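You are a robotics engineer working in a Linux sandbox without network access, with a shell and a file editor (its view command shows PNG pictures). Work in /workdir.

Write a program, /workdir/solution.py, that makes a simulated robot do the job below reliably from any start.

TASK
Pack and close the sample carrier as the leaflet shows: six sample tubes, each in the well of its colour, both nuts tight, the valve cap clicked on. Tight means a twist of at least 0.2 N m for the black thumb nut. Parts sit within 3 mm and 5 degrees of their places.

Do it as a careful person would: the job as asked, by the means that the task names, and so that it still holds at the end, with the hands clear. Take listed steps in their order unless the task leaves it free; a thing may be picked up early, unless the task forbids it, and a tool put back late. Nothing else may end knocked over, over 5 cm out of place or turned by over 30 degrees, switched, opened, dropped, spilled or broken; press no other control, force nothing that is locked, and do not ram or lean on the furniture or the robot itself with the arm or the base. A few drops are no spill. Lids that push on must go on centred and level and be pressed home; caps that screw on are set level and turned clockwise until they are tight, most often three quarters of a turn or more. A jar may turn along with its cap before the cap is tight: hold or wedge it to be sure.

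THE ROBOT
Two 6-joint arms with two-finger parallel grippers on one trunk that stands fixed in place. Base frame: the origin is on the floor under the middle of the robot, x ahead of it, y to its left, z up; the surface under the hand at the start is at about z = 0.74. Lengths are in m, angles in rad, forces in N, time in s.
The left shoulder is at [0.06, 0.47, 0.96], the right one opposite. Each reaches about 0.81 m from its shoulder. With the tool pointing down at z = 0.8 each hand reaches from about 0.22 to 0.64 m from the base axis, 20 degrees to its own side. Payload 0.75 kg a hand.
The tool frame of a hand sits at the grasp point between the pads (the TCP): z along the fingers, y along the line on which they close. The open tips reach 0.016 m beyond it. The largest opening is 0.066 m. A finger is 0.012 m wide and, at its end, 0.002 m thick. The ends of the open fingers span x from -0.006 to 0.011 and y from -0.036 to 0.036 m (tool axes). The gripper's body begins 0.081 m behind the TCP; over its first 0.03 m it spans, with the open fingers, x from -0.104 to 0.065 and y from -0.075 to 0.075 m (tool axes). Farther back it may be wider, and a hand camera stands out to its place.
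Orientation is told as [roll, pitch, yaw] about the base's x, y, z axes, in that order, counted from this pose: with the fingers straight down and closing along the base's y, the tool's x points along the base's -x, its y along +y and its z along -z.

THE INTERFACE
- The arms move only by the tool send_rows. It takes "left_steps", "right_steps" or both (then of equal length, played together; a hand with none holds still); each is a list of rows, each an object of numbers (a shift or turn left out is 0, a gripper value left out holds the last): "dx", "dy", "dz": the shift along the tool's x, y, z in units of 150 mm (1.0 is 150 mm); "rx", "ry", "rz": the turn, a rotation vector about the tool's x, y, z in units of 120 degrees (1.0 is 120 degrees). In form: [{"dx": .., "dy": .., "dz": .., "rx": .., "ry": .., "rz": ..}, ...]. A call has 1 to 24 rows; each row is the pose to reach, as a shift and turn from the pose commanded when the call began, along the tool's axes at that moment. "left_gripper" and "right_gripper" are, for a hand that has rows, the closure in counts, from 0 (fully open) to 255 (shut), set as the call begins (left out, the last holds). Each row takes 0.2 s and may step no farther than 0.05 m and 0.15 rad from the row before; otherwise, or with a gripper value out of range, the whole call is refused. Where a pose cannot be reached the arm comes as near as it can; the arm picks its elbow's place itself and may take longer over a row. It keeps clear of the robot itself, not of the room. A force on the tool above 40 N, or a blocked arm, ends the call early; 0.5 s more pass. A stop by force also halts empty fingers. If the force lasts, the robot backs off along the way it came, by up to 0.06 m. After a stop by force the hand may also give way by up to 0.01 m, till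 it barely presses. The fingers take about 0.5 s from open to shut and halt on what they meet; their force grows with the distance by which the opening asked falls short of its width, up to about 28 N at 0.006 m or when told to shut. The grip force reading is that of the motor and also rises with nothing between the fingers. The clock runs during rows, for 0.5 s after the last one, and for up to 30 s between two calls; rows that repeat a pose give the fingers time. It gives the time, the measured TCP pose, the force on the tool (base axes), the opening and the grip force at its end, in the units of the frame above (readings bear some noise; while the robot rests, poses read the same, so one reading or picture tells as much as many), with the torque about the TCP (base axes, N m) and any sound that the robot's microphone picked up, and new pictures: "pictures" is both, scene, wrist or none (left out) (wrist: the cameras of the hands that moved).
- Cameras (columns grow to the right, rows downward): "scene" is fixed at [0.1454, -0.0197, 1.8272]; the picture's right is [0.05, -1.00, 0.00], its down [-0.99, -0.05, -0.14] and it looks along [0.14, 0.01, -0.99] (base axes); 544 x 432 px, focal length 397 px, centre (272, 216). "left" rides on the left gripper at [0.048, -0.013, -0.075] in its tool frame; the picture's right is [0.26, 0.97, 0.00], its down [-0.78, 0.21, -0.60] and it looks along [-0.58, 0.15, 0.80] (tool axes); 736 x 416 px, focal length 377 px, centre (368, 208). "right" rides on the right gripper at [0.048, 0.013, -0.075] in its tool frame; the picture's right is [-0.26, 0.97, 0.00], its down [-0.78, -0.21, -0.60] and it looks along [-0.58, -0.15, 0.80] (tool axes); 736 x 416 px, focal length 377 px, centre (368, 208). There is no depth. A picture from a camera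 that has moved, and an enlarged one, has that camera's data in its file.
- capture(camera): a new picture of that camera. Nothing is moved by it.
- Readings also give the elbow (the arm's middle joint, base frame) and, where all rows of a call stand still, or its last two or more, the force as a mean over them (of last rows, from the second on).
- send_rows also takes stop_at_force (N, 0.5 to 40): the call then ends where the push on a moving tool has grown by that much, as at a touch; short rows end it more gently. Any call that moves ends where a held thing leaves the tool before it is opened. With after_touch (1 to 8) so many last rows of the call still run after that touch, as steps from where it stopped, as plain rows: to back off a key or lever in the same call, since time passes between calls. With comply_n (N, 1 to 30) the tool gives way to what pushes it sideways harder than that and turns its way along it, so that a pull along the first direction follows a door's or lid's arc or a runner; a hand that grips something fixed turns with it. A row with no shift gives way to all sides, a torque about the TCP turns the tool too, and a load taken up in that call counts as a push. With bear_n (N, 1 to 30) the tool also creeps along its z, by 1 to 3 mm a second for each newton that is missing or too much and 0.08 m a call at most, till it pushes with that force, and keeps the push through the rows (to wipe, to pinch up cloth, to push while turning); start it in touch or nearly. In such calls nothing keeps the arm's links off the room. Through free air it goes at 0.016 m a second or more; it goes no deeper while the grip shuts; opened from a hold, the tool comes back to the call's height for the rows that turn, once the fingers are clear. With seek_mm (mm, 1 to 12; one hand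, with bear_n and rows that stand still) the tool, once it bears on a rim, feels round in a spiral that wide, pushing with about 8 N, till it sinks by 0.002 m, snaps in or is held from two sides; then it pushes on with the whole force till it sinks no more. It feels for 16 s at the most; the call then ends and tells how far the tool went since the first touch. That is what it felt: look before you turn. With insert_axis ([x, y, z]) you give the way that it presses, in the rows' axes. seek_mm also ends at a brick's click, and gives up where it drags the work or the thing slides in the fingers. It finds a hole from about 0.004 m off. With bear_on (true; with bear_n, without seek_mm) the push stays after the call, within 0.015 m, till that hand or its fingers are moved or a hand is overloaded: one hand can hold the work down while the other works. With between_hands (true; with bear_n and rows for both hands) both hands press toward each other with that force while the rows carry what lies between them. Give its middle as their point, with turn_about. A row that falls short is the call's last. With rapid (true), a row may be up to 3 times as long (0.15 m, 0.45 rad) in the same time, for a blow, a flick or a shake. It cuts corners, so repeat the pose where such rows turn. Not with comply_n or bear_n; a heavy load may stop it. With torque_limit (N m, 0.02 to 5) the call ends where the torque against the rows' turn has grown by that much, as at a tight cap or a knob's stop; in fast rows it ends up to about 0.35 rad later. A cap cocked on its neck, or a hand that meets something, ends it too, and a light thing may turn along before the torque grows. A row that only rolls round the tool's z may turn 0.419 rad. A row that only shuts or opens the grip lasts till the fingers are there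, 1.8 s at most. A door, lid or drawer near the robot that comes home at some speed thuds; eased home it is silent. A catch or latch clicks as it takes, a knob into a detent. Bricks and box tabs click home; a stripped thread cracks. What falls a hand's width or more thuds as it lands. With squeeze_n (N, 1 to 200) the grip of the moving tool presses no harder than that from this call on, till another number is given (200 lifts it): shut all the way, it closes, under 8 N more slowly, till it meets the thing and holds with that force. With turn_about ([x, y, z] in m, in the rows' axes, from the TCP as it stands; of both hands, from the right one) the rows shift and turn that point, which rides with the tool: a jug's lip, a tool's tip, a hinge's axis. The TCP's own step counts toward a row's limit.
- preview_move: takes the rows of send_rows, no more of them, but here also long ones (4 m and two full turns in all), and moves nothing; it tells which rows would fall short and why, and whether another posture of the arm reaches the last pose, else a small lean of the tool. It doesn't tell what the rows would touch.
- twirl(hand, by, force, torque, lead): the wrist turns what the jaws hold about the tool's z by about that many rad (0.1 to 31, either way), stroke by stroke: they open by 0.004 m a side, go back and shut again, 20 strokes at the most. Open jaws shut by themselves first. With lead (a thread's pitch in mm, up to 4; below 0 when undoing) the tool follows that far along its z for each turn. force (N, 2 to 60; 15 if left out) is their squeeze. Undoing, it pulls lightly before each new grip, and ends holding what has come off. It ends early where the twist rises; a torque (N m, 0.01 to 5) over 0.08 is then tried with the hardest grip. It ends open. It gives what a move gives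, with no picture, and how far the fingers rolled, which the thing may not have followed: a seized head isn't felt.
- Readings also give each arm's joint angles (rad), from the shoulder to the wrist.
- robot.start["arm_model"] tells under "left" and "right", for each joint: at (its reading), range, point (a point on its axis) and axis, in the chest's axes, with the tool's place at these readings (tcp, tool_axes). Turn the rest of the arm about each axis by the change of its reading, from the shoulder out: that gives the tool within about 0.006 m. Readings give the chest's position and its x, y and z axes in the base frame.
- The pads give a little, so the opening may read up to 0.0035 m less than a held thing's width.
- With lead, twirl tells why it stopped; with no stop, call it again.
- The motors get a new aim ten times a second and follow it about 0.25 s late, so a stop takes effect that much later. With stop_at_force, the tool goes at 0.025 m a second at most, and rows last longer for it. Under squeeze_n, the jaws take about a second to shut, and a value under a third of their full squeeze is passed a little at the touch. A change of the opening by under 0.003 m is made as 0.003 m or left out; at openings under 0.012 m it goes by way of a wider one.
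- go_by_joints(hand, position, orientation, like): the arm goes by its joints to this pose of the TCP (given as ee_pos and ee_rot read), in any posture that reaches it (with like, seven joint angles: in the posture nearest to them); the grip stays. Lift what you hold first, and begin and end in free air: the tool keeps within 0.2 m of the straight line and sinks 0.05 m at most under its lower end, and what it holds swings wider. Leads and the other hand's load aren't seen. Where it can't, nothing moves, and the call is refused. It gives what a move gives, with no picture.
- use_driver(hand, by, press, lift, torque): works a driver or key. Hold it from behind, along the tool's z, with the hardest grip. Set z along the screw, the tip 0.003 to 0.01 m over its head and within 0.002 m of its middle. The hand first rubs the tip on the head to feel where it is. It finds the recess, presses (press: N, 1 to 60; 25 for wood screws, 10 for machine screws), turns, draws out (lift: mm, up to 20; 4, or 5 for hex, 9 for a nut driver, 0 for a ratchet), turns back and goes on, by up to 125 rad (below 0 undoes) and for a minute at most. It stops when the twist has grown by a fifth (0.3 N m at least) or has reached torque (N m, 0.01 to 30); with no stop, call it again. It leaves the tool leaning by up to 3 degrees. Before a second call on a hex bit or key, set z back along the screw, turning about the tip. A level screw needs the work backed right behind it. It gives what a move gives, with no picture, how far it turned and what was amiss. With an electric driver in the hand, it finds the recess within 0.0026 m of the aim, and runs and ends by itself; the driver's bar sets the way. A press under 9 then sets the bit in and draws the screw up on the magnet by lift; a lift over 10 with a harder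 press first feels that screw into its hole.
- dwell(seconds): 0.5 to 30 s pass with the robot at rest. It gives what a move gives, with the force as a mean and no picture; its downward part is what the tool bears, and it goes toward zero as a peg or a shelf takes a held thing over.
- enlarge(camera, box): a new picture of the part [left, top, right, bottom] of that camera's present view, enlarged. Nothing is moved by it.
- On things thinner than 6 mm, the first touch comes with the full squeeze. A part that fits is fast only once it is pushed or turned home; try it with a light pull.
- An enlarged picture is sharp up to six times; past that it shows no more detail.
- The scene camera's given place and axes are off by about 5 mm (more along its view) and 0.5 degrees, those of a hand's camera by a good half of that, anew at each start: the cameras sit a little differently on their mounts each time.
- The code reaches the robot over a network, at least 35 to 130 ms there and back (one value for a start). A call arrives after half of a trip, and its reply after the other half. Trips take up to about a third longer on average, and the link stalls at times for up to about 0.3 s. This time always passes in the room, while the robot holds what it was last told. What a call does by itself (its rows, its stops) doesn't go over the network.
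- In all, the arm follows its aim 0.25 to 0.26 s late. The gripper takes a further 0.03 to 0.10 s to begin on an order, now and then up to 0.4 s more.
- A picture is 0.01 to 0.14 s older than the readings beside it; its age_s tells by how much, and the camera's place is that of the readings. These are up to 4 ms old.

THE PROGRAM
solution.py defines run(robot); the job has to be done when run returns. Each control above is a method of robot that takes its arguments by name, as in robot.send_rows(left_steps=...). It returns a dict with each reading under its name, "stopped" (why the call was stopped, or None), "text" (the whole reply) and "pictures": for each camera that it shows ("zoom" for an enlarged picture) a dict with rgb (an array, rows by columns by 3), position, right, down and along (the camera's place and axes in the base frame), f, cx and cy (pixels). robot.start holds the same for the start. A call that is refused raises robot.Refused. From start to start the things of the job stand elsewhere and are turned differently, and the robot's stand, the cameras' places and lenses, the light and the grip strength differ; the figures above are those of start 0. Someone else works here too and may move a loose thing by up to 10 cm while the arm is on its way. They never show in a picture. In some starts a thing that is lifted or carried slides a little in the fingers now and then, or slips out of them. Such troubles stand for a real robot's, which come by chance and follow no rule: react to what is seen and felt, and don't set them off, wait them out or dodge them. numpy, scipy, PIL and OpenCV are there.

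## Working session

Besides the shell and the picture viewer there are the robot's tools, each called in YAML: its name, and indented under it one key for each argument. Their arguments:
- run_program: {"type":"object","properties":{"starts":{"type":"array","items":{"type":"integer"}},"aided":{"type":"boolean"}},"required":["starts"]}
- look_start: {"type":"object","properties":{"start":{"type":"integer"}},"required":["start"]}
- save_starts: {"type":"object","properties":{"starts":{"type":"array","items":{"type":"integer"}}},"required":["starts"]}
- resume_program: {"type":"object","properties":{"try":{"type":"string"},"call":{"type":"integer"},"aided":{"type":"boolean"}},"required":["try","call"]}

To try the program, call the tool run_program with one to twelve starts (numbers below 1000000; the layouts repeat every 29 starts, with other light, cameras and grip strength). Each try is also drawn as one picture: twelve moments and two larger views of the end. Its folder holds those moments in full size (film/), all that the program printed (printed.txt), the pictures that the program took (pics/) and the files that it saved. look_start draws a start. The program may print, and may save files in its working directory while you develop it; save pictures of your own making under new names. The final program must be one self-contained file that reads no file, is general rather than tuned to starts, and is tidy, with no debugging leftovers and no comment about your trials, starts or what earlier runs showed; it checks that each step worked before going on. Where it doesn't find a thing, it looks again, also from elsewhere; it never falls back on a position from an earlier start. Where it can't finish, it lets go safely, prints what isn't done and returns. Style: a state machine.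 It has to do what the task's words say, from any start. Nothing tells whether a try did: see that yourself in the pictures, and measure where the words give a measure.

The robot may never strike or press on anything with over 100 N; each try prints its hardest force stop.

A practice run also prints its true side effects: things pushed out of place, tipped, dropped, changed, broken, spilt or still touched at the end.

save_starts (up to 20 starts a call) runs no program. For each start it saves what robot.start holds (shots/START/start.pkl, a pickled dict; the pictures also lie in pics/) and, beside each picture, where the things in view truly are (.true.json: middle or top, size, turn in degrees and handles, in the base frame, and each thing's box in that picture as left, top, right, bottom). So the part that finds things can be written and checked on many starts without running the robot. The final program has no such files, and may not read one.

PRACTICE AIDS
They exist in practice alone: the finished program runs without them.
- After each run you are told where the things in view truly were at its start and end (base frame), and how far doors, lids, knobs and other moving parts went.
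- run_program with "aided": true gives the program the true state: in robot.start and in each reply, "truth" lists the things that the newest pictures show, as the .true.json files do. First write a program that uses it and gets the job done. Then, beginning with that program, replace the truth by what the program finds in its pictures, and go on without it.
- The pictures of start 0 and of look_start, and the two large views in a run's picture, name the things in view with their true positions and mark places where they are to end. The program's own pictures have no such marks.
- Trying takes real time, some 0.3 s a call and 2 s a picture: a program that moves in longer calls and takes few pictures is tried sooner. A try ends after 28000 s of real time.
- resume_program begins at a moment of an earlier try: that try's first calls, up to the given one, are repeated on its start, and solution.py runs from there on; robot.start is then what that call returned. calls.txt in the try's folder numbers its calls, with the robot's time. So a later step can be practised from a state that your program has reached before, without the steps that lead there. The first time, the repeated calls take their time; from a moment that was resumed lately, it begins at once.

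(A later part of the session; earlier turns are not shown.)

```bash
cd /workdir; cat src/i_job.py
```

```text
# ---------------------------------------------------------------- the job

class State(Enum):
    FIND_BASE = auto()
    CALIBRATE = auto()
    SURVEY = auto()
    CHOOSE = auto()
    SHIFT = auto()
    PICK = auto()
    SEAT = auto()
    PRESS_GASKET = auto()
    SET_NUT = auto()
    RUN_DOWN = auto()
    TOW = auto()
    TIGHTEN = auto()
    CLICK_CAP = auto()
    CHECK = auto()
    RECOVER = auto()
    DONE = auto()


SURVEY_ROWS = ((0.0, 1.07), (-0.08, 1.03), (0.09, 1.03))
RING_COLOURS = np.array([(200, 30, 30), (230, 200, 30), (30, 140, 50), (30, 70, 200), (230, 230, 230), (240, 130, 20)])
TIGHT = 0.21
MOST_SETBACKS, MOST_ALIKE = 20, 3


class Job:
    """The state machine: each state is the method of its name, which gives the next state."""

    def __init__(self, robot):
        link = Link(robot)
        self.arms = {side: Arm(link, side) for side in ('left', 'right')}
        self.eyes, self.bench = Eyes(link, self.arms), Bench()
        self.hands = {side: Hand(arm, self.eyes, self.bench) for side, arm in self.arms.items()}
        self.left, self.right = self.hands.values()
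        self.calibrated = self.tight = False
        self.part = self.plan = None
        self.strokes = {}
        self.tally = Counter()

    def run(self, state=State.FIND_BASE):
        try:
            while state is not State.DONE:
                entered(self, state)  # dev
                try:
                    state = getattr(self, state.name.lower())()
                except Setback as setback:
                    print(f'Setback in {state.name}: {setback}')
                    self.tally.update(['setbacks', str(setback)])
                    if self.tally['setbacks'] > MOST_SETBACKS or self.tally[str(setback)] > MOST_ALIKE:
                        raise GiveUp('too many setbacks')
                    state = State.RECOVER
        except GiveUp as reason:
            print('Giving up:', reason)
        self.finish()

    def finish(self):
        for hand in self.hands.values():
            try:
                self.empty(hand)
            except Setback as setback:
                print(f'The {hand.arm.side} hand could not withdraw: {setback}')
        undone = [f'the {part.name} is not packed' for part in self.bench.unpacked] + ['the nuts are not tight'] * (not self.tight)
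        print('Not done: ' + ', '.join(undone) if undone else 'The carrier is packed and closed.')

    def tried(self, what):
        self.tally[what] += 1
        return self.tally[what]

    def working(self, arm):
        """The hand of that arm, with the other one out of its way."""
        for hand in self.hands.values():
            if hand.arm is not arm:
                hand.park()
        return self.hands[arm.side]

    def empty(self, hand):
        """Frees the hand, sets down what it holds and parks it."""
        hand.come_free()
        if hand.part:
            part, held = hand.part, hand.held
            goals = [upright(spot, heading) for spot in free_spots(self.bench, part) for heading in HEADINGS]
            costs = [Site(self.bench, part, goal, part.width + RELEASE_BY).cost(hand.arm, goal @ inv(held), 0.05) for goal in goals]
            if min(costs, default=np.inf) == np.inf:
                raise Setback(f'there is no room to set the {part.name} down')
            goal = goals[np.argmin(costs)]
            hand.put_down(goal @ inv(held), goal)
        hand.park()

    # ------------------------------------------------------------ learning where things are

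    def find_base(self):
        for hand in self.hands.values():
            hand.arm.jump(hand.rest)
        self.eyes.sights.clear()
        base, views = self.bench.base, []
        for aside, height in SURVEY_ROWS:
            views += self.left.survey(aside - 0.15, height)
            worth, pose = Survey(views).seek(base, MARKS['base'], base.shape)
            say('base', worth, pose is not None and (pose[:2, 3] * 1000, yaw_of(pose) / DEG))  # dev
            if worth > 0.5:
                self.bench.set_base(pose)
                return State.CALIBRATE
        raise GiveUp('the base was not found')

    def calibrate(self):
        base, likeness = self.bench.base.pose, np.zeros((6, 6))
        rims = WELLS[:, None] + Z * 0.0334 + 0.016 * spokes(np.arange(24) * 15 * DEG)
        for arm, count in ((self.left.arm, 10), (self.right.arm, 6)):
            seen = 0
            for pose in viewpoints(arm, carry(base, Z * BLOCK_TOP), count):
                arm.swing(pose)
                view, wells = self.eyes.sight(arm, base, 0.045 if seen < 3 else 0.012)
                if wells is not None:
                    seen += 1
                    colours = np.median(sample(view.rgb, view.pixels(carry(wells, rims))), 1)
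                    likeness += unit(RING_COLOURS) @ unit(colours).T
                    if seen in (1, 2, 3, 6):
                        base = self.eyes.calibrate(base)[0]
            arm.swing(self.hands[arm.side].rest)
            if seen < count - 2:
                raise Setback(f'the {arm.side} camera saw too little of the wells')
            base, misfits = self.eyes.calibrate(base)
        say('misfits', misfits.mean(), misfits.max(), base[:2, 3] * 1000, yaw_of(base) / DEG)  # dev
        if np.median(misfits) > 2.5:
            raise Setback('the sights of the wells disagree')
        for colour, well in zip(COLOURS, linear_sum_assignment(-likeness)[1]):
            self.bench[f'{colour} tube'].station = WELLS[well]
        self.bench.set_base(base)
        self.bench.leaflet = base[0, 3] + 0.13
        self.calibrated = True
        return State.SURVEY

    def survey(self):
        """Looks over the table, and again from elsewhere while something does not show well."""
        views = []
        for aside, height in SURVEY_ROWS:
            for hand in self.hands.values():
                views += hand.survey(aside, height)
                hand.arm.swing(hand.rest)
            worths = self.find_things(Survey(views))
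            say('survey', {name: round(float(worth), 2) for name, worth in worths.items() if worth < 0.75}, audit(self))  # dev
            if min(worths.values()) > 0.58:
                break
        if worths['base'] < 0.45:
            raise GiveUp('the base was not found again')
        return State.CHOOSE

    def find_things(self, survey):
        """Notes the poses of all loose things; gives how well those show that are still needed."""
        bench, base, worths = self.bench, self.bench.base, {}
        worths['base'], pose = survey.seek(base, MARKS['base'][2:], plate_shape)
        if pose is not None:
            pose = spun(pose, np.pi * round(wrapped(yaw_of(base.pose) - yaw_of(pose)) / np.pi))
            if abs(carry(pose, STUDS) - carry(base.pose, STUDS)).max() > 0.003:
                bench.set_base(pose)
        for part in (base, *bench.packed):
            survey.account_for(part)

        def foot(place):
            if part.name == 'gasket':
                return 0.01 * (survey.share(place, 0.008, ring(10, 20, 30, 40), 'grey blue dark') > 0.1)
            racked = part.name.endswith('tube') and bench['holder'].pose is not None
            return 0.004 * (racked and clearance(place[None], bench['holder'].posts_at(bench['holder'].pose)) < -0.005)

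        for name, marks in MARKS.items():
            part = bench[name]
            if part is not base and not part.packed:
                worth, pose = survey.seek(part, marks, part.shape, foot)
                part.pose = pose if worth > 0.45 else None
                if part.seat:
                    worths[name] = worth
                if part.pose is not None:
                    survey.account_for(part)
        gasket = bench['gasket']
        if not gasket.packed and gasket.pose is not None and gasket.place[2] > TABLE + 0.005:
            bench['gasket rest'].pose = shift(*gasket.place[:2], TABLE)
        return worths

    # ------------------------------------------------------------ deciding what comes next

    def choose(self):
        bench = self.bench
        first, second = bench.nuts
        if first.packed and first.proud > 0.002 and not second.packed:
            return State.RUN_DOWN
        if second.packed and not self.tight:
            return State.TIGHTEN
        if not bench.unpacked:
            return State.DONE
        if not bench['bell'].packed and self.plan_fetching():
            return State.SHIFT
        part = bench.unpacked[0]
        if part is first:
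            self.assign_nuts()
        elif part is second and not self.plan_strokes(second):
            return State.TOW
        parts = [other for other in bench.unpacked if other is part or other.name.endswith('tube') and part.name.endswith('tube')]
        for self.part in sorted((part for part in parts if part.pose is not None), key=lambda part: -part.place[1]):
            state = self.plan_for(self.part)
            if state:
                return state
        for self.part in (lost for lost in parts if lost.pose is None and lost.handled and self.tried((lost, 'lost')) < 3):
            self.part.pose = self.part.home(bench.base.pose)
            return State.PRESS_GASKET if self.part.name == 'gasket' else State.CHECK
        raise Setback(f'the {part.name} was not found' if part.pose is None else f'no hand can get at the {part.name}')

    def plan_fetching(self):
        """Plans to bring forward a nut or the cap from behind the base while that is still open."""
        bench, arms = self.bench, self.arms.values()
        for self.part in bench.unpacked[-3:]:
            part = self.part
            if part.pose is not None and part.place[0] > bench.base.place[0] + 0.03 and shut_in(bench, arms, part):
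                self.plan = cheapest(plan_move(bench, arm, part, upright(spot)) for arm in arms for spot in free_spots(bench, part)[:2])
                if self.plan and self.plan.cost < 3:
                    return True
        return False

    def assign_nuts(self):
        """The nut and the stud nearer to the left arm come first."""
        bench, shoulder = self.bench, self.left.arm.shoulder
        poses = sorted((nut.pose for nut in bench.nuts), key=lambda pose: 9 if pose is None else flat(pose[:3, 3] - shoulder))
        studs = sorted(STUDS, key=lambda stud: flat(carry(bench.base.pose, stud) - shoulder))
        for nut, pose, stud in zip(bench.nuts, poses, studs):
            nut.pose, nut.station = pose, stud

    def plan_strokes(self, nut):
        home = nut.home(self.bench.base.pose)
        self.strokes[nut] = cheapest(plan_strokes(self.bench, arm, nut, home) for arm in self.arms.values())
        say('strokes', self.strokes[nut] and (self.strokes[nut].arm.side, np.array([self.strokes[nut].lean, self.strokes[nut].arc]) / DEG))  # dev
        return self.strokes[nut]

    def plan_for(self, part):
        """Plans to pack the part, or first to stand it up or hand it over by way of the table; gives the state for that."""
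        bench, arms = self.bench, list(self.arms.values())
        spots = free_spots(bench, part)
        if lies(part.pose):
            self.plan = cheapest(plan_righting(bench, arm, part, spot) for arm in arms for spot in spots[:3])
            return self.plan and State.SHIFT
        part.proud = 0.0
        goal, packers = part.release(bench.base.pose), arms if part in bench.nuts else arms[:1]
        direct = cheapest(plan_move(bench, arm, part, goal) for arm in packers)
        self.plan, state, cost = direct, direct and State.PICK, direct.cost if direct else np.inf
        here = part.pose
        for spot in spots:
            if cost < 2.5 or state is State.SHIFT and cost < 5:
                break
            there = upright(spot, yaw_of(here))
            over = cheapest(plan_move(bench, arm, part, there) for arm in arms)
            part.pose = there
            onward = over and cheapest(plan_move(bench, arm, part, goal) for arm in packers)
            part.pose = here
            if onward and max(over.cost, onward.cost) + 0.7 < cost:
                self.plan, state, cost = over, State.SHIFT, max(over.cost, onward.cost) + 0.7
        say('plan', state, self.plan and (self.plan.arm.side, round(tilt_of(self.plan.take @ DOWN) / DEG)), cost)  # dev
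        return state

    # ------------------------------------------------------------ moving parts

    def shift(self):
        if self.tried(self.part) > 8:
            raise GiveUp(f'the {self.part.name} cannot be brought within reach')
        hand = self.working(self.plan.arm)
        hand.pick(self.part, self.plan.take)
        hand.put_down(self.plan.put, self.plan.goal)
        return State.CHOOSE

    @property
    def watchers(self):
        """The big parts hide their places from the hand that holds them."""
        return [self.right] if self.part.name in ('gasket', 'bell') else []

    def pick(self):
        hand = self.working(self.plan.arm)
        for watcher in self.watchers:
            hand.park()
            watcher.watch(self.bench.base.place + Z * 0.03)
        hand.pick(self.part, self.plan.take)
        return State.SET_NUT if self.part in self.bench.nuts else State.CLICK_CAP if self.part.name == 'valve cap' else State.SEAT

    def seat(self):
        self.left.seat(self.plan.put, self.watchers)
        self.left.let_go(self.part.home(self.bench.base.pose))
        return State.PRESS_GASKET if self.part.name == 'gasket' else State.CHECK

    def press_gasket(self):
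        """Pushes the gasket down if it hangs on the block's edge; one that lies on top is taken up anew."""
        hand, base, gasket = self.working(self.left.arm), self.bench.base, self.part
        for presses_left in range(8, -1, -1):
            pose = hand.see_gasket()
            if pose is None:
                raise Setback('the gasket is not at its place')
            gasket.pose, gasket.packed = base.pose @ pose, pose[2, 3] + GASKET_WALL * tilt_of(pose) < PLATE_TOP + 0.005
            if gasket.packed or flat(pose[:3, 3]) > 0.0035 and presses_left < 8 or not presses_left:
                break
            tool, gap = plan_gasket_press(self.bench, hand.arm, bearing(-gasket.pose[:3, 2]))
            if tool is None:
                break
            hand.press(tool, gap)
        if gasket.packed:
            gasket.pose = gasket.home(base.pose)
        elif self.tried(gasket) > 4:
            raise GiveUp('the gasket does not go onto its seat')
        return State.CHOOSE

    def check(self):
        part, hand = self.part, self.left
        if not any(watcher.sees_home(part) for watcher in (*self.watchers, hand)):
            self.right.park()
            hand.face(part.middle, hand.arm.heading_to(part.place), 10 * DEG, part.middle[2] + 0.13)
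            if not hand.sees_home(part):
                raise Setback(f'the {part.name} is not at its place')
        part.packed = True
        return State.CHOOSE

    # ------------------------------------------------------------ closing the carrier

    def set_nut(self):
        hand = self.hands[self.plan.arm.side]
        hand.set_on_stud(self.plan.put)
        hand.let_go(shift(*hand.carried[:2, 3], self.part.home(self.bench.base.pose)[2, 3]))
        self.part.packed = True
        return State.CHOOSE

    def screw(self, nut, torque, most):
        strokes = self.strokes.get(nut) or self.plan_strokes(nut)
        if not strokes:
            raise GiveUp(f'no hand can turn the {nut.name}')
        return self.working(strokes.arm).screw(nut, strokes, torque, most)

    def run_down(self):
        """The first nut stays a turn short of tight, so that the bell is drawn down level."""
        nut = self.bench.nuts[0]
        if self.screw(nut, TIGHT, 2 * np.pi * (nut.proud - 0.0012) / PITCH)[1]:
            nut.proud -= 0.001
        return State.CHOOSE

    def tow(self):
        nut = self.bench.nuts[0]
        plan = plan_tow(self.bench, self.left.arm, self.arms.values(), nut)
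        if not plan or self.tried('tows') > 4:
            raise GiveUp('the second stud is out of reach')
        self.strokes.clear()
        self.working(plan.arm).tow(nut, plan.path)
        self.left.park()
        return State.SURVEY

    def tighten(self):
        """Turns both nuts down and then harder, until neither gives to the torque that is asked."""
        nuts = self.bench.nuts[::-1]
        for bout in range(5):
            turns = [self.screw(nut, TIGHT, 2 * np.pi * (nut.proud / PITCH + 2)) for nut in nuts]
            say('bout', turns)  # dev
            if bout and all(reached and turned < 20 * DEG for turned, reached in turns):
                self.tight = True
                self.follow_nuts()
                return State.CHOOSE
            for nut in nuts:
                self.screw(nut, 1.3 * TIGHT, 90 * DEG)
        raise Setback('the nuts do not come tight')

    def follow_nuts(self):
        """The carrier shifts a little under the strokes; its nuts tell where it is now."""
        first, second = self.bench.nuts
        yaw = bearing(first.place - second.place) - bearing(first.station)
        self.bench.set_base(upright((first.place + second.place) / 2, yaw))

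    def click_cap(self):
        hand, cap = self.left, self.part
        clicks = hand.arm.link.clicks
        hand.click_on(self.plan.put)
        hand.let_go(shift(*hand.carried[:2, 3], cap.home(self.bench.base.pose)[2, 3]))
        tool = pressing(self.bench, hand.arm, cap, [upright(cap.place + Z * cap.height, heading) for heading in HEADINGS], 0)
        for load in (1.5, 2.5, 3.0):
            if hand.arm.link.clicks == clicks and tool is not None:
                hand.press(tool, 0, load)
        if hand.arm.link.clicks == clicks:
            raise GiveUp('the valve cap does not click')
        return State.CHECK

    def recover(self):
        if not self.calibrated:
            return State.FIND_BASE
        for hand in self.hands.values():
            self.empty(hand)
        return State.SURVEY


def run(robot):
    Job(robot).run()
```

```bash
cd /workdir; cat src/a_head.py src/b_arm.py
```

```text
"""Packs and closes the sample carrier with two soft six-joint arms."""
from collections import Counter
from contextlib import suppress
from dataclasses import dataclass, field
from enum import Enum, auto

import cv2
import numpy as np
from scipy.optimize import linear_sum_assignment
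from scipy.spatial.transform import Rotation

MM = 0.001
DEG = np.pi / 180
TABLE = 0.74
X, Y, Z = np.eye(3)


class Setback(Exception):
    """A step did not work, but may be tried again."""


class Stopped(Setback):
    """The robot ended a move early."""


class GiveUp(Exception):
    """The job cannot be finished."""


# ---------------------------------------------------------------- rigid motions (4 x 4 matrices)

def shift(x=0.0, y=0.0, z=0.0):
    pose = np.eye(4)
    pose[:3, 3] = x, y, z
    return pose


def turn(vector):
    pose = np.eye(4)
    pose[:3, :3] = cv2.Rodrigues(np.asarray(vector, float))[0]
    return pose


def twist(six):
    return shift(*six[:3]) @ turn(six[3:])


def untwist(pose):
    return np.r_[pose[:3, 3], Rotation.from_matrix(pose[:3, :3]).as_rotvec()]


def inv(pose):
    back = np.eye(4)
    back[:3, :3] = pose[:3, :3].T
    back[:3, 3] = -pose[:3, 3] @ pose[:3, :3]
    return back


def carry(pose, points):
    return np.asarray(points) @ pose[:3, :3].T + pose[:3, 3]


def blend(first, second, share):
    return first @ twist(share * untwist(inv(first) @ second))


def upright(place, yaw=0.0):
    return shift(*place) @ turn(Z * yaw)


def yaw_of(pose):
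    return np.arctan2(pose[1, 0], pose[0, 0])


def wrapped(angle, period=2 * np.pi):
    return (angle + period / 2) % period - period / 2


def spun(pose, angle, centre=None):
    """The pose turned about an upright axis through the centre, or through its own origin."""
    centre = pose[:3, 3] if centre is None else centre
    return upright(centre, angle) @ shift(*-centre) @ pose


def tilt_of(pose):
    return np.arccos(np.clip(pose[2, 2], -1, 1))


def lies(pose):
    return pose[2, 2] < 0.5


def bearing(vector):
    return np.arctan2(vector[1], vector[0])


def levelled(pose):
    """The nearest pose in which a thing stands or lies on a level top."""
    if lies(pose):
        return upright(pose[:3, 3], bearing(pose[:3, 2])) @ turn(Y * np.pi / 2)
    return upright(pose[:3, 3], yaw_of(pose))


def pointing(heading, lean=0.0):
    """Tool with its fingers down, leaning toward the heading; the camera is then underneath."""
    return turn(Z * heading) @ turn(Y * (np.pi - lean))


def by_score(entry):
    return entry[0]


def unit(vectors):
    return vectors / (np.linalg.norm(vectors, axis=-1, keepdims=True) + 1e-12)


def spokes(angles):
    angles = np.asarray(angles, float)
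    return np.stack([np.cos(angles), np.sin(angles), np.zeros_like(angles)], -1)


def flat(vector):
    return float(np.hypot(vector[0], vector[1]))


def around(place, radius, below=0.0, above=0.0):
    ring = np.asarray(place) + radius * spokes(np.arange(8) * np.pi / 4)
    return np.r_[ring - Z * below, ring + Z * above]


# ---------------------------------------------------------------- the arms

ELBOW = np.array([0.05955, 0.0, 0.3])
UPPER_ARM, ELBOW_OFFSET = np.linalg.norm(ELBOW), np.arctan2(ELBOW[0], ELBOW[2])
FOREARM, HAND = 0.3, 0.1997
JOINT_LOW = np.array([-2.2, -1.7, 0.62, -1.5, 0.22, -2.9])
JOINT_HIGH = np.array([2.2, 1.15, 2.7, 1.5, 2.1, 2.9])
SHAKE_LOOSE = np.array([0.004, 0, 0, 0.008, 0.006, 0.012])
FULL_GAP = 0.066
DOWN = turn(Y * np.pi)
ERROR_SIZES = np.r_[[1.2 * DEG] * 3, [3 * DEG] * 3, [4 * MM] * 3, [0.4 * DEG] * 3, [4 * MM] * 3, [0.3 * DEG] * 3]


def links(q):
    upper = turn(Z * q[0]) @ turn(Y * q[1])
    fore = upper @ shift(*ELBOW) @ turn(Y * q[2])
    wrist = fore @ shift(z=FOREARM) @ turn(Z * q[3])
    return upper, fore, wrist, wrist @ turn(Y * q[4]) @ turn(Z * q[5]) @ shift(z=HAND)


def forward(q):
    return links(q)[3]


def inverse(pose):
    wrist = pose[:3, 3] - HAND * pose[:3, 2]
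    bend = np.arccos(np.clip((wrist @ wrist - UPPER_ARM ** 2 - FOREARM ** 2) / (2 * UPPER_ARM * FOREARM), -1, 1))
    slope = np.arctan2(flat(wrist), wrist[2]) - np.arctan2(FOREARM * np.sin(bend), UPPER_ARM + FOREARM * np.cos(bend))
    swing = np.arctan2(wrist[1], wrist[0])
    rest = (turn(Y * -(slope + bend)) @ turn(Z * -swing) @ pose)[:3, :3]
    return np.array([swing, slope - ELBOW_OFFSET, bend + ELBOW_OFFSET, np.arctan2(rest[1, 2], rest[0, 2]),
                     np.arccos(np.clip(rest[2, 2], -1, 1)), np.arctan2(rest[2, 1], -rest[2, 0])])


def joint_axes(q):
    upper, fore, wrist, tool = links(q)
    axes = np.array([Z, upper[:3, 1], upper[:3, 1], fore[:3, 2], wrist[:3, 1], tool[:3, 2]])
    return axes, np.array([0 * Z, 0 * Z, fore[:3, 3]] + [wrist[:3, 3]] * 3), tool


def sag_and_friction(q, load):
    """How far each soft joint hangs past its aim, and how far it trails it while it moves."""
    axes, pivots, tool = joint_axes(q)
    masses = [(0.8, 0.7 * pivots[2], 2), (0.55, pivots[2] + 0.14 * axes[3], 3), (0.15, pivots[3], 3),
              (0.75, carry(tool, [-0.015, 0, -0.11]), 6), (load, tool[:3, 3], 6)]
    torque = np.zeros(6)
    for mass, centre, borne_by in masses:
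        arm = centre - pivots[:borne_by]
        torque[:borne_by] += 9.81 * mass * (arm[:, 0] * axes[:borne_by, 1] - arm[:, 1] * axes[:borne_by, 0])
    friction = np.array([6.0, 1.6, 4.5, 2.5, 3.0, 6.0]) + np.array([0, 1.55, 1.55, 0, 0, 0]) * abs(torque)
    return torque * [0, 2.9, 3.0, 8, 8, 0] / 1000, friction / 1000


class Arm:
    """One arm. Poses are true ones: the errors of its readings are learnt from pictures."""

    def __init__(self, link, side):
        self.link, self.side = link, side
        self.sign = 1 if side == 'left' else -1
        self.shoulder = np.array([0.06, 0.47 * self.sign, 0.96])
        self.errors = np.zeros(18)
        self.ordered = None
        self.way = np.zeros(6)
        self.trim = np.zeros(6)
        self.load = 0.0
        self.astray = False
        self.goal = self.pose
        self.told_lens = inv(self.pose) @ camera_pose(link.reply['pictures'][side])

    @property
    def q(self):
        """Joint readings, sharpened with the finer reading of the tool's place."""
        reply = self.link.reply
        q = np.array(reply[self.side + '_joint angles'])[[0, 1, 3, 4, 5, 6]] * np.where([1, 0, 0, 1, 0, 1], -self.sign, 1)
        axes, pivots, tool = joint_axes(q)
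        lever = np.cross(axes, tool[:3, 3] - pivots)
        miss = reply[self.side + '_ee_pos'] - self.shoulder - tool[:3, 3]
        return q + np.linalg.solve(lever @ lever.T + 0.04 * np.eye(6), lever @ miss)

    @property
    def pose(self):
        return self.tool_at(self.q)

    @property
    def gap(self):
        return self.link.reply[self.side + '_finger_gap']

    def mount(self, errors):
        return shift(*self.shoulder) @ twist(errors[6:12])

    def tool_at(self, q, errors=None):
        errors = self.errors if errors is None else errors
        return self.mount(errors) @ forward(q + errors[:6])

    def lens(self, errors=None):
        """The hand camera in the tool's frame."""
        return self.told_lens @ twist((self.errors if errors is None else errors)[12:])

    def camera(self, q, errors=None):
        return self.tool_at(q, errors) @ self.lens(errors)

    def joints(self, pose):
        return inverse(inv(self.mount(self.errors)) @ pose) - self.errors[:6]

    def margin(self, pose):
        """How far the pose is inside the joints' useful range (rad); below zero it is out of reach."""
        q = self.joints(pose)
        return float(np.minimum(q - JOINT_LOW, JOINT_HIGH - q).min())

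    def link_blocks(self):
        """Points round the upper arm and round the forearm."""
        joints = joint_axes(self.q + self.errors[:6])[1][1:4] + self.shoulder
        ball = 0.042 * np.r_[spokes(np.arange(6) * 60 * DEG), [Z, -Z]]
        return [np.r_[first + ball, second + ball] for first, second in zip(joints, joints[1:])]

    def heading_to(self, place):
        return bearing(place - self.shoulder)

    def as_read(self, q):
        return shift(*self.shoulder) @ forward(q)

    def jump(self, pose):
        """Goes through free air to a pose, which also tells anew what the motors are aiming at."""
        q = self.joints(pose)
        aim = self.as_read(q - sag_and_friction(q, self.load)[0])
        self.link.call('go_by_joints', hand=self.side, position=aim[:3, 3].tolist(),
                       orientation=Rotation.from_matrix((aim @ inv(DOWN))[:3, :3]).as_euler('xyz').tolist())
        self.ordered, self.goal, self.way, self.trim, self.astray = aim, pose, np.zeros(6), np.zeros(6), False

    def back_off(self, rise):
        """Rises from wherever the arm was stopped, away from the other one if need be, and takes up its aim anew."""
        for way in (Z * rise, *[0.03 * Z + 0.04 * self.sign * Y] * 4):
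            step = way @ self.pose[:3, :3] / 0.15
            self.link.call('send_rows', **{self.side + '_steps': [dict(zip(('dx', 'dy', 'dz'), (step * share).tolist()))
                                                                  for share in (0.25, 0.5, 0.75, 1, 1)]})
            self.astray = True
            with suppress(Setback):
                return self.jump(self.pose)
        raise Setback(f'the {self.side} arm does not come free')

    def send(self, aims, gap=None, **options):
        """Plays poses (as the readings would give them) as rows, with the fingers going to that gap."""
        if gap is not None:
            options[self.side + '_gripper'] = int(round(255 * np.clip(1 - gap / FULL_GAP, 0, 1)))
        rows, last = [], self.ordered
        for aim in aims:
            step = untwist(inv(last) @ aim)
            count = int(max(np.linalg.norm(step[:3]) / 0.048, np.linalg.norm(step[3:]) / 0.145)) + 1
            rows += [blend(last, aim, (i + 1) / count) for i in range(count)]
            last = aim
        while rows:
            steps = [untwist(inv(self.ordered) @ row) / np.repeat([0.15, 120 * DEG], 3) for row in rows[:24]]
            count = next((i for i, step in enumerate(steps) if np.linalg.norm(step[3:]) > 1), len(steps))
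            options[self.side + '_steps'] = [dict(zip(('dx', 'dy', 'dz', 'rx', 'ry', 'rz'), step.tolist()))
                                             for step in steps[:count]]
            reply = self.link.call('send_rows', **options)
            self.ordered, rows = rows[count - 1], rows[count:]
            if reply['stopped']:
                self.astray = True
                raise Stopped(reply['stopped'])

    def aims_for(self, path):
        """Leads each joint along a list of joint angles by its sag and its friction."""
        aims, last = [], self.joints(self.goal)
        for q in path:
            self.way = np.clip(self.way + (q - last) / 0.0015, -1, 1)
            sag, friction = sag_and_friction(q, self.load)
            aims.append(self.as_read(q - sag + self.way * friction + self.trim))
            last = q
        self.goal = self.tool_at(last)
        return aims

    def straight(self, last, poses, pace):
        """Joint angles along straight lines through the poses, pace metres apart, the last ones twice."""
        path = []
        for pose in poses:
            step = untwist(inv(last) @ pose)
            count = int(max(np.linalg.norm(step[:3]) / pace, np.linalg.norm(step[3:]) / 0.12)) + 1
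            path += [self.joints(blend(last, pose, (i + 1) / count)) for i in range(count)]
            last = pose
        return path + path[-1:]

    def line(self, *poses, pace=0.02):
        self.send(self.aims_for(self.straight(self.goal, poses, pace)))

    def swing(self, pose, pace=0.035):
        """A long move, eased at both ends: straight if the arm can do that, else by the joints."""
        first, last = self.joints(self.goal), self.joints(pose)
        count = int(1.2 * max(np.linalg.norm(pose[:3, 3] - self.goal[:3, 3]) / pace, abs(last - first).max() / 0.13)) + 2
        shares = np.linspace(0, 1, count + 1)[1:]
        shares -= 0.08 * np.sin(2 * np.pi * shares)
        by_joints = (last - first) @ [1, 0, 0, 0, 0, -1]
        spin = by_joints + wrapped(yaw_of(pose @ inv(self.goal)) - by_joints)
        unspun = spun(pose, -spin)
        poses = [spun(blend(self.goal, unspun, share), share * spin) for share in shares]
        path = np.array([self.joints(step) for step in poses])
        if min(map(self.margin, poses)) < -0.08 or abs(np.diff([first, *path], axis=0)).max() > 0.3:
            path = first + shares[:, None] * (last - first)
        self.trim = np.zeros(6)
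        self.send(self.aims_for([*path, last]))
        if np.linalg.norm(self.miss(0 * Z)) > 0.035:
            self.astray = True
            raise Stopped(f'the {self.side} arm did not get where it was sent')

    def miss(self, point):
        """How far a point that rides with the tool is from where it was sent."""
        return carry(self.pose, point) - carry(self.goal, point)

    def settle(self, pose, points, tolerance, rise=0.008):
        """Comes down to the pose until the points that ride with the tool are that near their places.

        The joints stick, so each try starts afresh from a little way off in all of them.
        """
        for attempt in range(6):
            away = self.joints(shift(z=rise) @ pose) + SHAKE_LOOSE
            self.send(self.aims_for([away] * 2 + self.straight(self.tool_at(away), [pose], 0.004)))
            miss = max(flat(self.miss(point)) for point in points)
            if miss < tolerance * (1 + attempt / 4):
                break
            self.trim += (0.9 if attempt == 0 else 0.5) * np.clip(self.joints(pose) - self.q, -0.015, 0.015)
        say('settle', attempt, miss * 1000)  # dev

    def grip(self, gap, rows=4, **options):
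        self.send([self.ordered] * rows, gap, **options)
        return self.gap


class Link:
    """The calls to the robot, and its latest readings."""

    def __init__(self, robot):
        self.robot, self.reply, self.clicks = robot, robot.start, 0

    def call(self, name, **arguments):
        try:
            reply = getattr(self.robot, name)(**arguments)
        except self.robot.Refused as refusal:
            raise Setback(f'{name} was refused: {refusal}')
        if 'left_ee_pos' in reply:
            self.reply = reply
            self.clicks += any(sound in reply['text'] for sound in ('snap', 'click'))
        spy(name, reply)  # dev
        return reply
```

```bash
cd /workdir; cat src/g_hand.py
```

```text
# ---------------------------------------------------------------- handling parts

STANDING = np.array([4 * MM, 4 * MM, 1 * MM, 0.3 * DEG, 0.3 * DEG, 3 * DEG])
BASE_SLACK = np.array([2 * MM, 2 * MM, 1 * MM, 0.25 * DEG, 0.25 * DEG, 1 * DEG])
HELD = np.array([1 * MM, 1 * MM, 1 * MM, 2 * DEG, 2 * DEG, 2 * DEG])
NUT_GAP, PITCH = 0.035, 1 * MM


class Hand:
    """An arm at work, with the part that it holds."""

    def __init__(self, arm, eyes, bench):
        self.arm, self.eyes, self.bench = arm, eyes, bench
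        self.part = self.held = None
        self.rest = shift(*arm.shoulder + [0.17, 0, 0.05]) @ pointing(0)

    @property
    def carried(self):
        return self.arm.pose @ self.held

    def look(self, points=None):
        return self.eyes.look(self.arm, points)

    def raised(self, pose, height):
        """The pose lifted to that height, and drawn toward the shoulder if it is out of reach there."""
        pose = shift(z=max(height - pose[2, 3], 0)) @ pose
        inward = -5 * MM * spokes(self.arm.heading_to(pose[:3, 3]))
        for _ in range(16):
            if self.arm.joints(pose)[2] > JOINT_LOW[2] - 0.05:
                break
            pose = shift(*inward) @ pose
        return pose

    def travel(self, pose):
        """Up, across and down to the pose, over all that stands between."""
        arm, top = self.arm, TABLE + 0.125
        if self.bench.base.pose is not None:
            posts = np.r_[self.bench.posts(self.part), PLATFORM]
            track = np.linspace(arm.goal[:2, 3], pose[:2, 3], 20)
            apart = np.linalg.norm(track[:, None] - posts[:, :2], axis=2).min(0) - posts[:, 2]
            reach = 0.09 + min(flat(track[-1] - track[0]), 0.1) + (self.part.radius if self.part else 0)
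            top = posts[apart < reach, 4].max(initial=TABLE + 0.03)
        bulk = hand_points(arm.gap)
        if self.part:
            bulk = np.r_[bulk, self.part.bounds(self.held, 0)]
        height = top + 0.025 - min((bulk @ end[2, :3]).min() for end in (arm.goal, pose))
        if arm.goal[2, 3] < height - 0.003:
            arm.line(self.raised(arm.goal, height), pace=0.03)
        arm.swing(self.raised(pose, height))
        if pose[2, 3] < height - 0.003:
            arm.line(pose, pace=0.025)

    def park(self):
        if flat(self.arm.goal[:3, 3] - self.rest[:3, 3]) > 0.03:
            self.travel(self.rest)

    def face(self, target, heading, lean, height):
        """Takes the camera to where it sees the target, as near to the wished pose as the arm can."""
        arm = self.arm
        tries = [(abs(turned) + 2 * abs(leant) + 4 * lifted, gaze(arm, target, heading + turned, lean + leant, height + lifted))
                 for turned in np.arange(-6, 6) * 30 * DEG for leant in np.arange(-2, 4) * 10 * DEG for lifted in (0, 0.04)]
        tries = [(cost, pose) for cost, pose in tries if arm.margin(pose) > 0.03 and pose[0, 3] < max(target[0], 0.4) + 0.02]
        if not tries:
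            raise Setback(f'the {arm.side} hand cannot look there')
        arm.grip(FULL_GAP, rows=1)
        self.travel(min(tries, key=by_score)[1])

    def watch(self, target):
        """Looks at the target from the side, out of the other arm's way."""
        self.face(target, self.arm.heading_to(target) + 15 * DEG * self.arm.sign, 35 * DEG, target[2] + 0.17)

    def survey(self, aside, height):
        """Views along the hand's half of the table, shifted aside."""
        self.arm.grip(FULL_GAP, rows=1)
        views = []
        for pose in survey_poses(self.arm, aside, height):
            self.arm.swing(pose)
            views.append(self.look())
            keep('survey', views[-1], cam=self.arm.side)  # dev
        mark_tints(views)
        return views

    def locate(self, part, window):
        """Finds a part on the table anew in the hand's camera."""
        view = self.look(part.bounds(part.pose, window + 0.005))
        guess = sought(view, part.shape, part.pose, Z * part.height / 2, window)
        fit = refine([view], part.shape, guess, (STANDING.reshape(2, 3) @ abs(guess[:3, :3])).ravel())
        keep('locate', view, name=part.name, fit=fit.pose, guess=part.pose)  # dev
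        say('locate', (fit.pose - part.pose)[:3, 3] * 1000, fit.support, fit.count)  # dev
        if fit.support < 0.3:
            part.missed_at.append(part.pose)
            raise Setback(f'the {part.name} is not where it was seen')
        part.pose = fit.pose if 4 * DEG < tilt_of(guess) < 30 * DEG else levelled(fit.pose)

    def pick(self, part, take):
        arm, relative = self.arm, inv(part.pose) @ take
        self.face(part.middle, yaw_of(take @ DOWN), 5 * DEG, max(0.885, TABLE + 2 * part.radius + part.height / 2))
        self.locate(part, 0.012)
        arm.grip(part.width + OPEN_BY, rows=1)
        hover = 0.008 + (2 * part.radius if lies(part.pose) else part.height - part.tips)
        self.travel(shift(z=hover) @ part.pose @ relative)
        rough = part.pose
        self.locate(part, 0.003)
        if part.radius > 0.05:
            part.pose = rough
        take = part.pose @ relative
        part.handled = True
        arm.line(take, pace=0.006)
        if np.linalg.norm(arm.miss(Z * PAD)) > 2 * MM:
            arm.trim += 0.7 * (arm.joints(take) - arm.q)
            arm.settle(take, [Z * PAD], 1.5 * MM)
        before = arm.pose
        gap = arm.grip(0, rows=5, squeeze_n=8 if part.name == 'gasket' else 200)
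        say('gap', gap * 1000, err(arm))  # dev
        if not part.width - 0.006 < gap < part.width + 0.004:
            raise Setback(f'the {part.name} was not gripped')
        self.part, self.held = part, inv(before) @ part.pose
        self.held[1, 3] = inv(relative)[1, 3]
        arm.load = part.mass
        arm.line(shift(z=0.03) @ arm.goal, pace=0.008)

    def study_hold(self, views):
        """Measures how the part sits in the fingers; it may have slid or swung."""
        guess, grip = self.carried, carry(self.arm.pose, Z * PAD)
        hanging = shift(*grip) @ turn(np.cross(guess[:3, 2], Z)) @ shift(*-grip) @ guess
        starts = [guess] if lies(guess) or tilt_of(guess) < 3 * DEG else [guess, hanging]
        close = refine(views, self.part.shape, guess, HELD)
        wide = max((refine(views, self.part.shape, start, 3 * HELD, (6, 4, 3, 2, 1.2, 0.7, 0.5)) for start in starts), key=by_support)
        fit = wide if wide.support > close.support + 0.05 else close
        [keep('hold', view, name=self.part.name, fit=fit.pose, guess=guess) for view in views]  # dev
        say('hold', untwist(inv(guess) @ fit.pose) * UNITS, close.support, wide.support, fit.count)  # dev
        self.held = inv(self.arm.pose) @ fit.pose

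    def aim(self, near, goal):
        """The tool pose close to near that brings the held part to the goal."""
        pose = near @ self.held
        tool = turn(np.cross(pose[:3, 2], goal[:3, 2])) @ near
        if self.part.name == 'bell':
            tool = turn(Z * wrapped(yaw_of(goal) - yaw_of(pose), np.pi)) @ tool
        return shift(*goal[:3, 3] - (tool @ self.held)[:3, 3]) @ tool

    def let_go(self, pose):
        arm, part = self.arm, self.part
        arm.grip(arm.gap + RELEASE_BY + 0.002, rows=3)
        part.pose, self.part, arm.load = pose, None, 0.0
        arm.line(shift(z=0.03) @ arm.goal, pace=0.01)

    def put_down(self, put, goal):
        arm = self.arm
        self.travel(shift(z=0.03) @ self.aim(put, goal))
        self.study_hold([self.look(self.part.bounds(self.carried, 0.012))])
        put = self.aim(put, goal)
        arm.line(shift(z=0.008) @ put, pace=0.008)
        arm.line(shift(z=-0.002 - arm.miss(0 * Z)[2]) @ put, pace=0.003)
        say('put down', (self.carried - goal)[:3, 3] * 1000)  # dev
        self.let_go(shift(z=goal[2, 3] - self.carried[2, 3]) @ levelled(self.carried))

    def come_free(self):
        """After a setback: notes a lost part, opens empty fingers and rises clear."""
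        arm = self.arm
        if self.part and arm.gap < self.part.width - 0.006:
            self.part, arm.load = None, 0.0
        if not self.part and 0.003 < arm.gap < 0.04:
            arm.grip(arm.gap + 0.008, rows=3)
        if arm.astray or arm.pose[2, 3] < TABLE + 0.2:
            arm.back_off(0.04)

    # ------------------------------------------------------------ parts that drop into the base

    def see_base(self, watcher):
        """A picture of the base with the held part over it, and the base's pose as it shows there."""
        base = self.bench.base
        view = watcher.look(np.r_[around(base.place, 0.075 if watcher is self else 0.12, 0, 0.035),
                                  self.part.bounds(self.carried, 0.005)])
        clear = view.hidden.copy()
        for hull in self.part.hulls(self.carried, 3 * MM):
            view.hide(hull)
        for part in self.bench.packed:
            for hull in part.hulls(part.pose) if part.name != 'gasket' else ():
                view.hide(hull)
        fit = refine([view], base.shape, base.pose, BASE_SLACK, (3, 2, 1.2, 0.7, 0.5))
        keep('base', view, name='base', fit=fit.pose, guess=base.pose, hidden=view.hidden > 0)  # dev
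        say('base', watcher.arm.side, untwist(inv(base.pose) @ fit.pose) * UNITS, fit.support, fit.count)  # dev
        view.hidden = clear
        return view, fit

    def line_up(self, put, watchers):
        """Measures the held part against the base; gives the tool's pose for its release."""
        sights = [self.see_base(watcher) for watcher in (*watchers, self)]
        if max(fit.support for _, fit in sights) < 0.2:
            raise Setback('the base is not where it was seen')
        base = sights[0][1].pose
        for view, fit in sights:
            view.pose = base @ inv(fit.pose) @ view.pose
        self.study_hold([view for view, _ in sights])
        self.bench.set_base(base)
        return self.aim(put, self.part.release(base))

    def seat(self, put, watchers):
        arm, part, base = self.arm, self.part, self.bench.base
        depth = part.entry - (part.release(base.pose)[2, 3] - TABLE)
        put = self.aim(put, part.release(base.pose))
        self.travel(shift(z=depth + 0.012) @ put)
        for _ in range(4):
            put = self.line_up(put, watchers)
            feet = carry(self.held, STUDS if part.name == 'bell' else [0 * Z])
            arm.settle(shift(z=depth + 0.0025) @ put, feet, part.play)
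            if part.name == 'gasket':
                return arm.line(shift(z=-0.004) @ put, pace=0.002)
            arm.line(shift(z=depth - 0.006) @ put, pace=0.002)
            say('entering', arm.miss(feet[0]) * 1000, err(arm))  # dev
            if arm.miss(self.held[:3, 3])[2] < 0.004:
                arm.line(shift(z=-0.003) @ put, pace=0.004)
                say('home', arm.miss(feet[0]) * 1000, err(arm))  # dev
                if arm.miss(self.held[:3, 3])[2] < 0.007:
                    return None
            arm.line(shift(z=depth + 0.012) @ put, pace=0.008)
        raise Setback(f'the {part.name} does not go in')

    def sees_home(self, part):
        """Whether the camera shows the part at its place on the base."""
        home = part.home(self.bench.base.pose)
        view = self.look(part.bounds(home, 0.012))
        shape = flange_shape if part.name == 'bell' else self.bench.shape_among_packed(part)
        fit = refine([view], shape, home, [1.5 * MM, 1.5 * MM, 2 * MM, DEG, DEG, DEG], (3, 2, 1.2, 0.7, 0.5))
        keep('check', view, name=part.name, fit=fit.pose, guess=home)  # dev
        say('CHECK', untwist(inv(home) @ fit.pose) * UNITS, fit.support, fit.count)  # dev
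        return fit.support > 0.33 and np.linalg.norm((fit.pose - home)[:3, 3]) < 0.005

    def see_gasket(self):
        """The gasket's pose in the base's frame, or None if it is not round the block or on it."""
        base = self.bench.base
        self.face(base.place + Z * 0.025, self.arm.heading_to(base.place), 10 * DEG, TABLE + 0.17)
        view = self.look(around(base.place, 0.09, 0, 0.05))
        seen = refine([view], base.shape, base.pose, BASE_SLACK, (3, 2, 1.2, 0.7, 0.5)).pose
        guesses = [shift(z=PLATE_TOP), shift(z=BLOCK_TOP)] + [
            shift(*Z * (PLATE_TOP + rise) - aside * high) @ turn(np.cross(high, Z) * rise / GASKET_WALL)
            for rise, aside in ((0.008, 0), (0.012, 0.004), (0.014, 0.012)) for high in spokes(np.arange(8) * 45 * DEG)]
        fit = max((refine([view], gasket_round_block(guess), seen @ guess, 2 * HELD, (4, 3, 2, 1.2, 0.7)) for guess in guesses),
                  key=by_support)
        keep('check', view, name='gasket', fit=fit.pose)  # dev
        say('gasket', (inv(seen) @ fit.pose)[:3, 3] * 1000, tilt_of(inv(seen) @ fit.pose) / DEG, bearing(-fit.pose[:3, 2]) / DEG, fit.support, fit.count)  # dev
        return inv(seen) @ fit.pose if fit.support > 0.35 else None

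    def press(self, tool, gap, load=0.0):
        """Pushes down with the fingertips a little past the tool pose; load is the weight to add."""
        arm = self.arm
        arm.grip(gap, rows=1)
        self.travel(shift(z=0.025) @ tool)
        arm.settle(shift(z=0.017) @ tool, [Z * TIP], 1.2 * MM)
        arm.line(shift(z=-0.006) @ tool, pace=0.003)
        if load:
            arm.load = -load
            arm.line(arm.goal, arm.goal)
            arm.load = 0.0
        say('pressed', gap, tilt_of(tool @ DOWN) / DEG, err(arm))  # dev
        arm.line(shift(z=0.03) @ tool)

    # ------------------------------------------------------------ nuts and valve cap

    def see_carrier(self, view, nut):
        """The closed carrier's pose as it shows round the nut's stud."""
        base = self.bench.base
        start = sought(view, carrier_shape, base.pose, nut.station + Z * 0.022, 0.007)
        fit = max((refine([view], carrier_shape, guess, BASE_SLACK, (3, 2, 1.2, 0.7, 0.5)) for guess in (base.pose, start)),
                  key=by_support)
        keep('carrier', view, name='carrier', fit=fit.pose)  # dev
        say('carrier', untwist(inv(base.pose) @ fit.pose) * UNITS, fit.support, fit.count)  # dev
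        if fit.support < 0.15:
            raise Setback('the carrier is not where it was seen')
        return fit.pose

    def look_past_held(self, points):
        """Studies the hold, and gives the view with the held part blanked out."""
        view = self.look(np.r_[points, self.part.bounds(self.carried, 0.005)])
        self.study_hold([view])
        for hull in self.part.hulls(self.carried):
            view.hide(hull)
        return view

    def set_on_stud(self, put):
        arm, nut = self.arm, self.part
        nut.proud = 0.0
        goal = nut.home(self.bench.base.pose)
        for _ in range(4):
            self.travel(shift(z=0.035) @ self.aim(put, goal))
            view = self.look_past_held(around(goal[:3, 3], 0.04, 0.014, 0.01))
            guess = nut.home(self.see_carrier(view, nut))
            stud = refine([view], stud_shape, guess, [MM, MM, 0.1 * MM, 0.001, 0.001, 0.001], (1.2, 0.7, 0.5, 0.3))
            say('stud', (stud.pose - guess)[:3, 3] * 1000, stud.support)  # dev
            goal = shift(*stud.pose[:2, 3], goal[2, 3])
            put = self.aim(put, goal)
            arm.settle(shift(z=0.0115) @ put, [self.held[:3, 3]], nut.play)
            arm.line(shift(z=0.002) @ put, pace=0.002)
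            say('on', (self.carried - goal)[:3, 3] * 1000)  # dev
            if self.carried[2, 3] - goal[2, 3] < 0.0075:
                nut.proud = 0.0057
                return
        raise Setback(f'the {nut.name} does not go onto its stud')

    def see_nut(self, nut):
        """Finds a nut on its stud; gives how far above the flange it shows."""
        view = self.look(around(nut.place, 0.04, 0.014, 0.02))
        fit = refine([view], nut.shape, sought(view, nut.shape, nut.pose, Z * 0.01, 0.01), STANDING)
        keep('nut', view, name=nut.name, fit=fit.pose)  # dev
        if fit.support < 0.4:
            raise Setback(f'the {nut.name} is not on its stud')
        say('nut', (fit.pose - nut.pose)[:3, 3] * 1000, fit.support)  # dev
        nut.pose = shift(*fit.pose[:2, 3], nut.place[2])
        for hull in nut.hulls(fit.pose):
            view.hide(hull)
        carrier = self.see_carrier(view, nut)
        seat, middle = carrier @ shift(*nut.station + Z * nut.seat), carry(fit.pose, Z * 0.01)
        (aside, nearer), _, _, _ = np.linalg.lstsq(np.c_[Z, view.eye - middle], middle - carry(seat, Z * 0.01), rcond=None)
        say('proud', aside * 1000, nut.proud * 1000)  # dev
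        return aside

    def screw(self, nut, strokes, torque, most):
        """Turns the nut clockwise by at most that angle; gives the angle and whether the torque was reached."""
        arm, turned = self.arm, 0.0
        arm.grip(NUT_GAP, rows=1, squeeze_n=200)
        self.travel(shift(z=0.03) @ tool_on(nut, nut.place, strokes.heading, strokes.lean))
        self.see_nut(nut)
        top = tool_on(nut, nut.place - 2.5 * MM * Z, strokes.heading, strokes.lean)
        arm.line(top, pace=0.006)
        while turned < most:
            shares = np.r_[0, 0, np.linspace(0, 1, 9 if nut.proud > 0 else 17), 1]
            try:
                arm.send(arm.aims_for([arm.joints(spun(top, -strokes.arc * share, nut.place)) for share in shares]),
                         0, torque_limit=torque)
            except Stopped as stop:
                turned += wrapped(yaw_of(top @ inv(arm.pose)))
                say('stop', str(stop)[:60], turned / DEG, arm.gap * 1000)  # dev
                arm.grip(NUT_GAP, rows=3)
                arm.back_off(0.03)
                return turned, 'torque' in str(stop)
            turned += strokes.arc
            slipped = arm.gap < nut.width - 0.004
            sunk = min(nut.proud, PITCH * strokes.arc / (2 * np.pi))
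            aside = 0 if slipped else carry(inv(arm.pose), nut.place + Z * 0.008)[1]
            nut.proud -= sunk
            nut.pose = shift(*-0.5 * aside * arm.pose[:2, 1], -sunk) @ nut.pose
            top = tool_on(nut, nut.place - 2.5 * MM * Z, strokes.heading, strokes.lean)
            shares = np.r_[1, np.linspace(1, 0, 9), 0]
            arm.send(arm.aims_for([arm.joints(spun(top, -strokes.arc * share, nut.place)) for share in shares]), NUT_GAP)
            if slipped:
                say('slipped', turned / DEG)  # dev
                break
        arm.line(shift(z=0.03) @ arm.goal, pace=0.01)
        return turned, False

    def tow(self, nut, path):
        """Drags the carrier by the nut; the soft arm trails, so it is sent on by what it falls short."""
        arm = self.arm
        arm.grip(NUT_GAP, rows=1, squeeze_n=200)
        self.travel(shift(z=0.033) @ path[0])
        before = nut.place.copy()
        self.see_nut(nut)
        path = [shift(*nut.place - before) @ pose for pose in path]
        arm.line(path[0], pace=0.006)
        arm.grip(0)
        arm.line(*path[1:], pace=0.008)
        arm.line(shift(*np.clip(-arm.miss(0 * Z)[:2], -0.03, 0.03)) @ arm.goal, pace=0.005)
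        say('towed', (arm.pose - path[-1])[:3, 3] * 1000, arm.gap * 1000)  # dev
        arm.line(shift(z=path[-1][2, 3] - arm.pose[2, 3]) @ arm.pose, pace=0.008)
        arm.grip(NUT_GAP + 0.003)
        arm.line(shift(z=0.04) @ arm.goal, pace=0.01)
        self.bench.set_base(path[-1] @ inv(path[0]) @ self.bench.base.pose)

    def click_on(self, put):
        """Pushes the held cap onto the valve's stem, harder and harder until it is heard to click."""
        arm, cap, bell = self.arm, self.part, self.bench['bell']
        goal = cap.home(self.bench.base.pose)
        for _ in range(4):
            self.travel(shift(z=0.035) @ self.aim(put, goal))
            view = self.look_past_held(around(goal[:3, 3], 0.025, 0.025, 0.01))
            start = sought(view, knob_shape, bell.pose, Z * 0.111, 0.007)
            knob = refine([view], knob_shape, start, [4 * MM, 4 * MM, 0.3 * MM, 0.001, 0.001, 0.001])
            keep('knob', view, name='knob', fit=knob.pose)  # dev
            say('knob', (knob.pose - bell.pose)[:3, 3] * 1000, knob.support, knob.count)  # dev
            goal = shift(*carry(knob.pose, Z * 0.111))
            put = self.aim(put, goal)
            arm.settle(shift(z=0.0125) @ put, [self.held[:3, 3]], cap.play)
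            clicks = arm.link.clicks
            arm.line(put, pace=0.002)
            say('on', (self.carried - goal)[:3, 3] * 1000)  # dev
            if self.carried[2, 3] - goal[2, 3] < 0.007:
                for load in (1.0, 1.5, 2.0, 2.5):
                    if arm.link.clicks == clicks:
                        arm.load = -load
                        arm.line(put, put)
                        say('push', load, (self.carried - goal)[:3, 3] * 1000, arm.link.clicks - clicks)  # dev
                arm.load = 0.0
                return arm.line(put)
        raise Setback('the valve cap does not go onto its stem')
```

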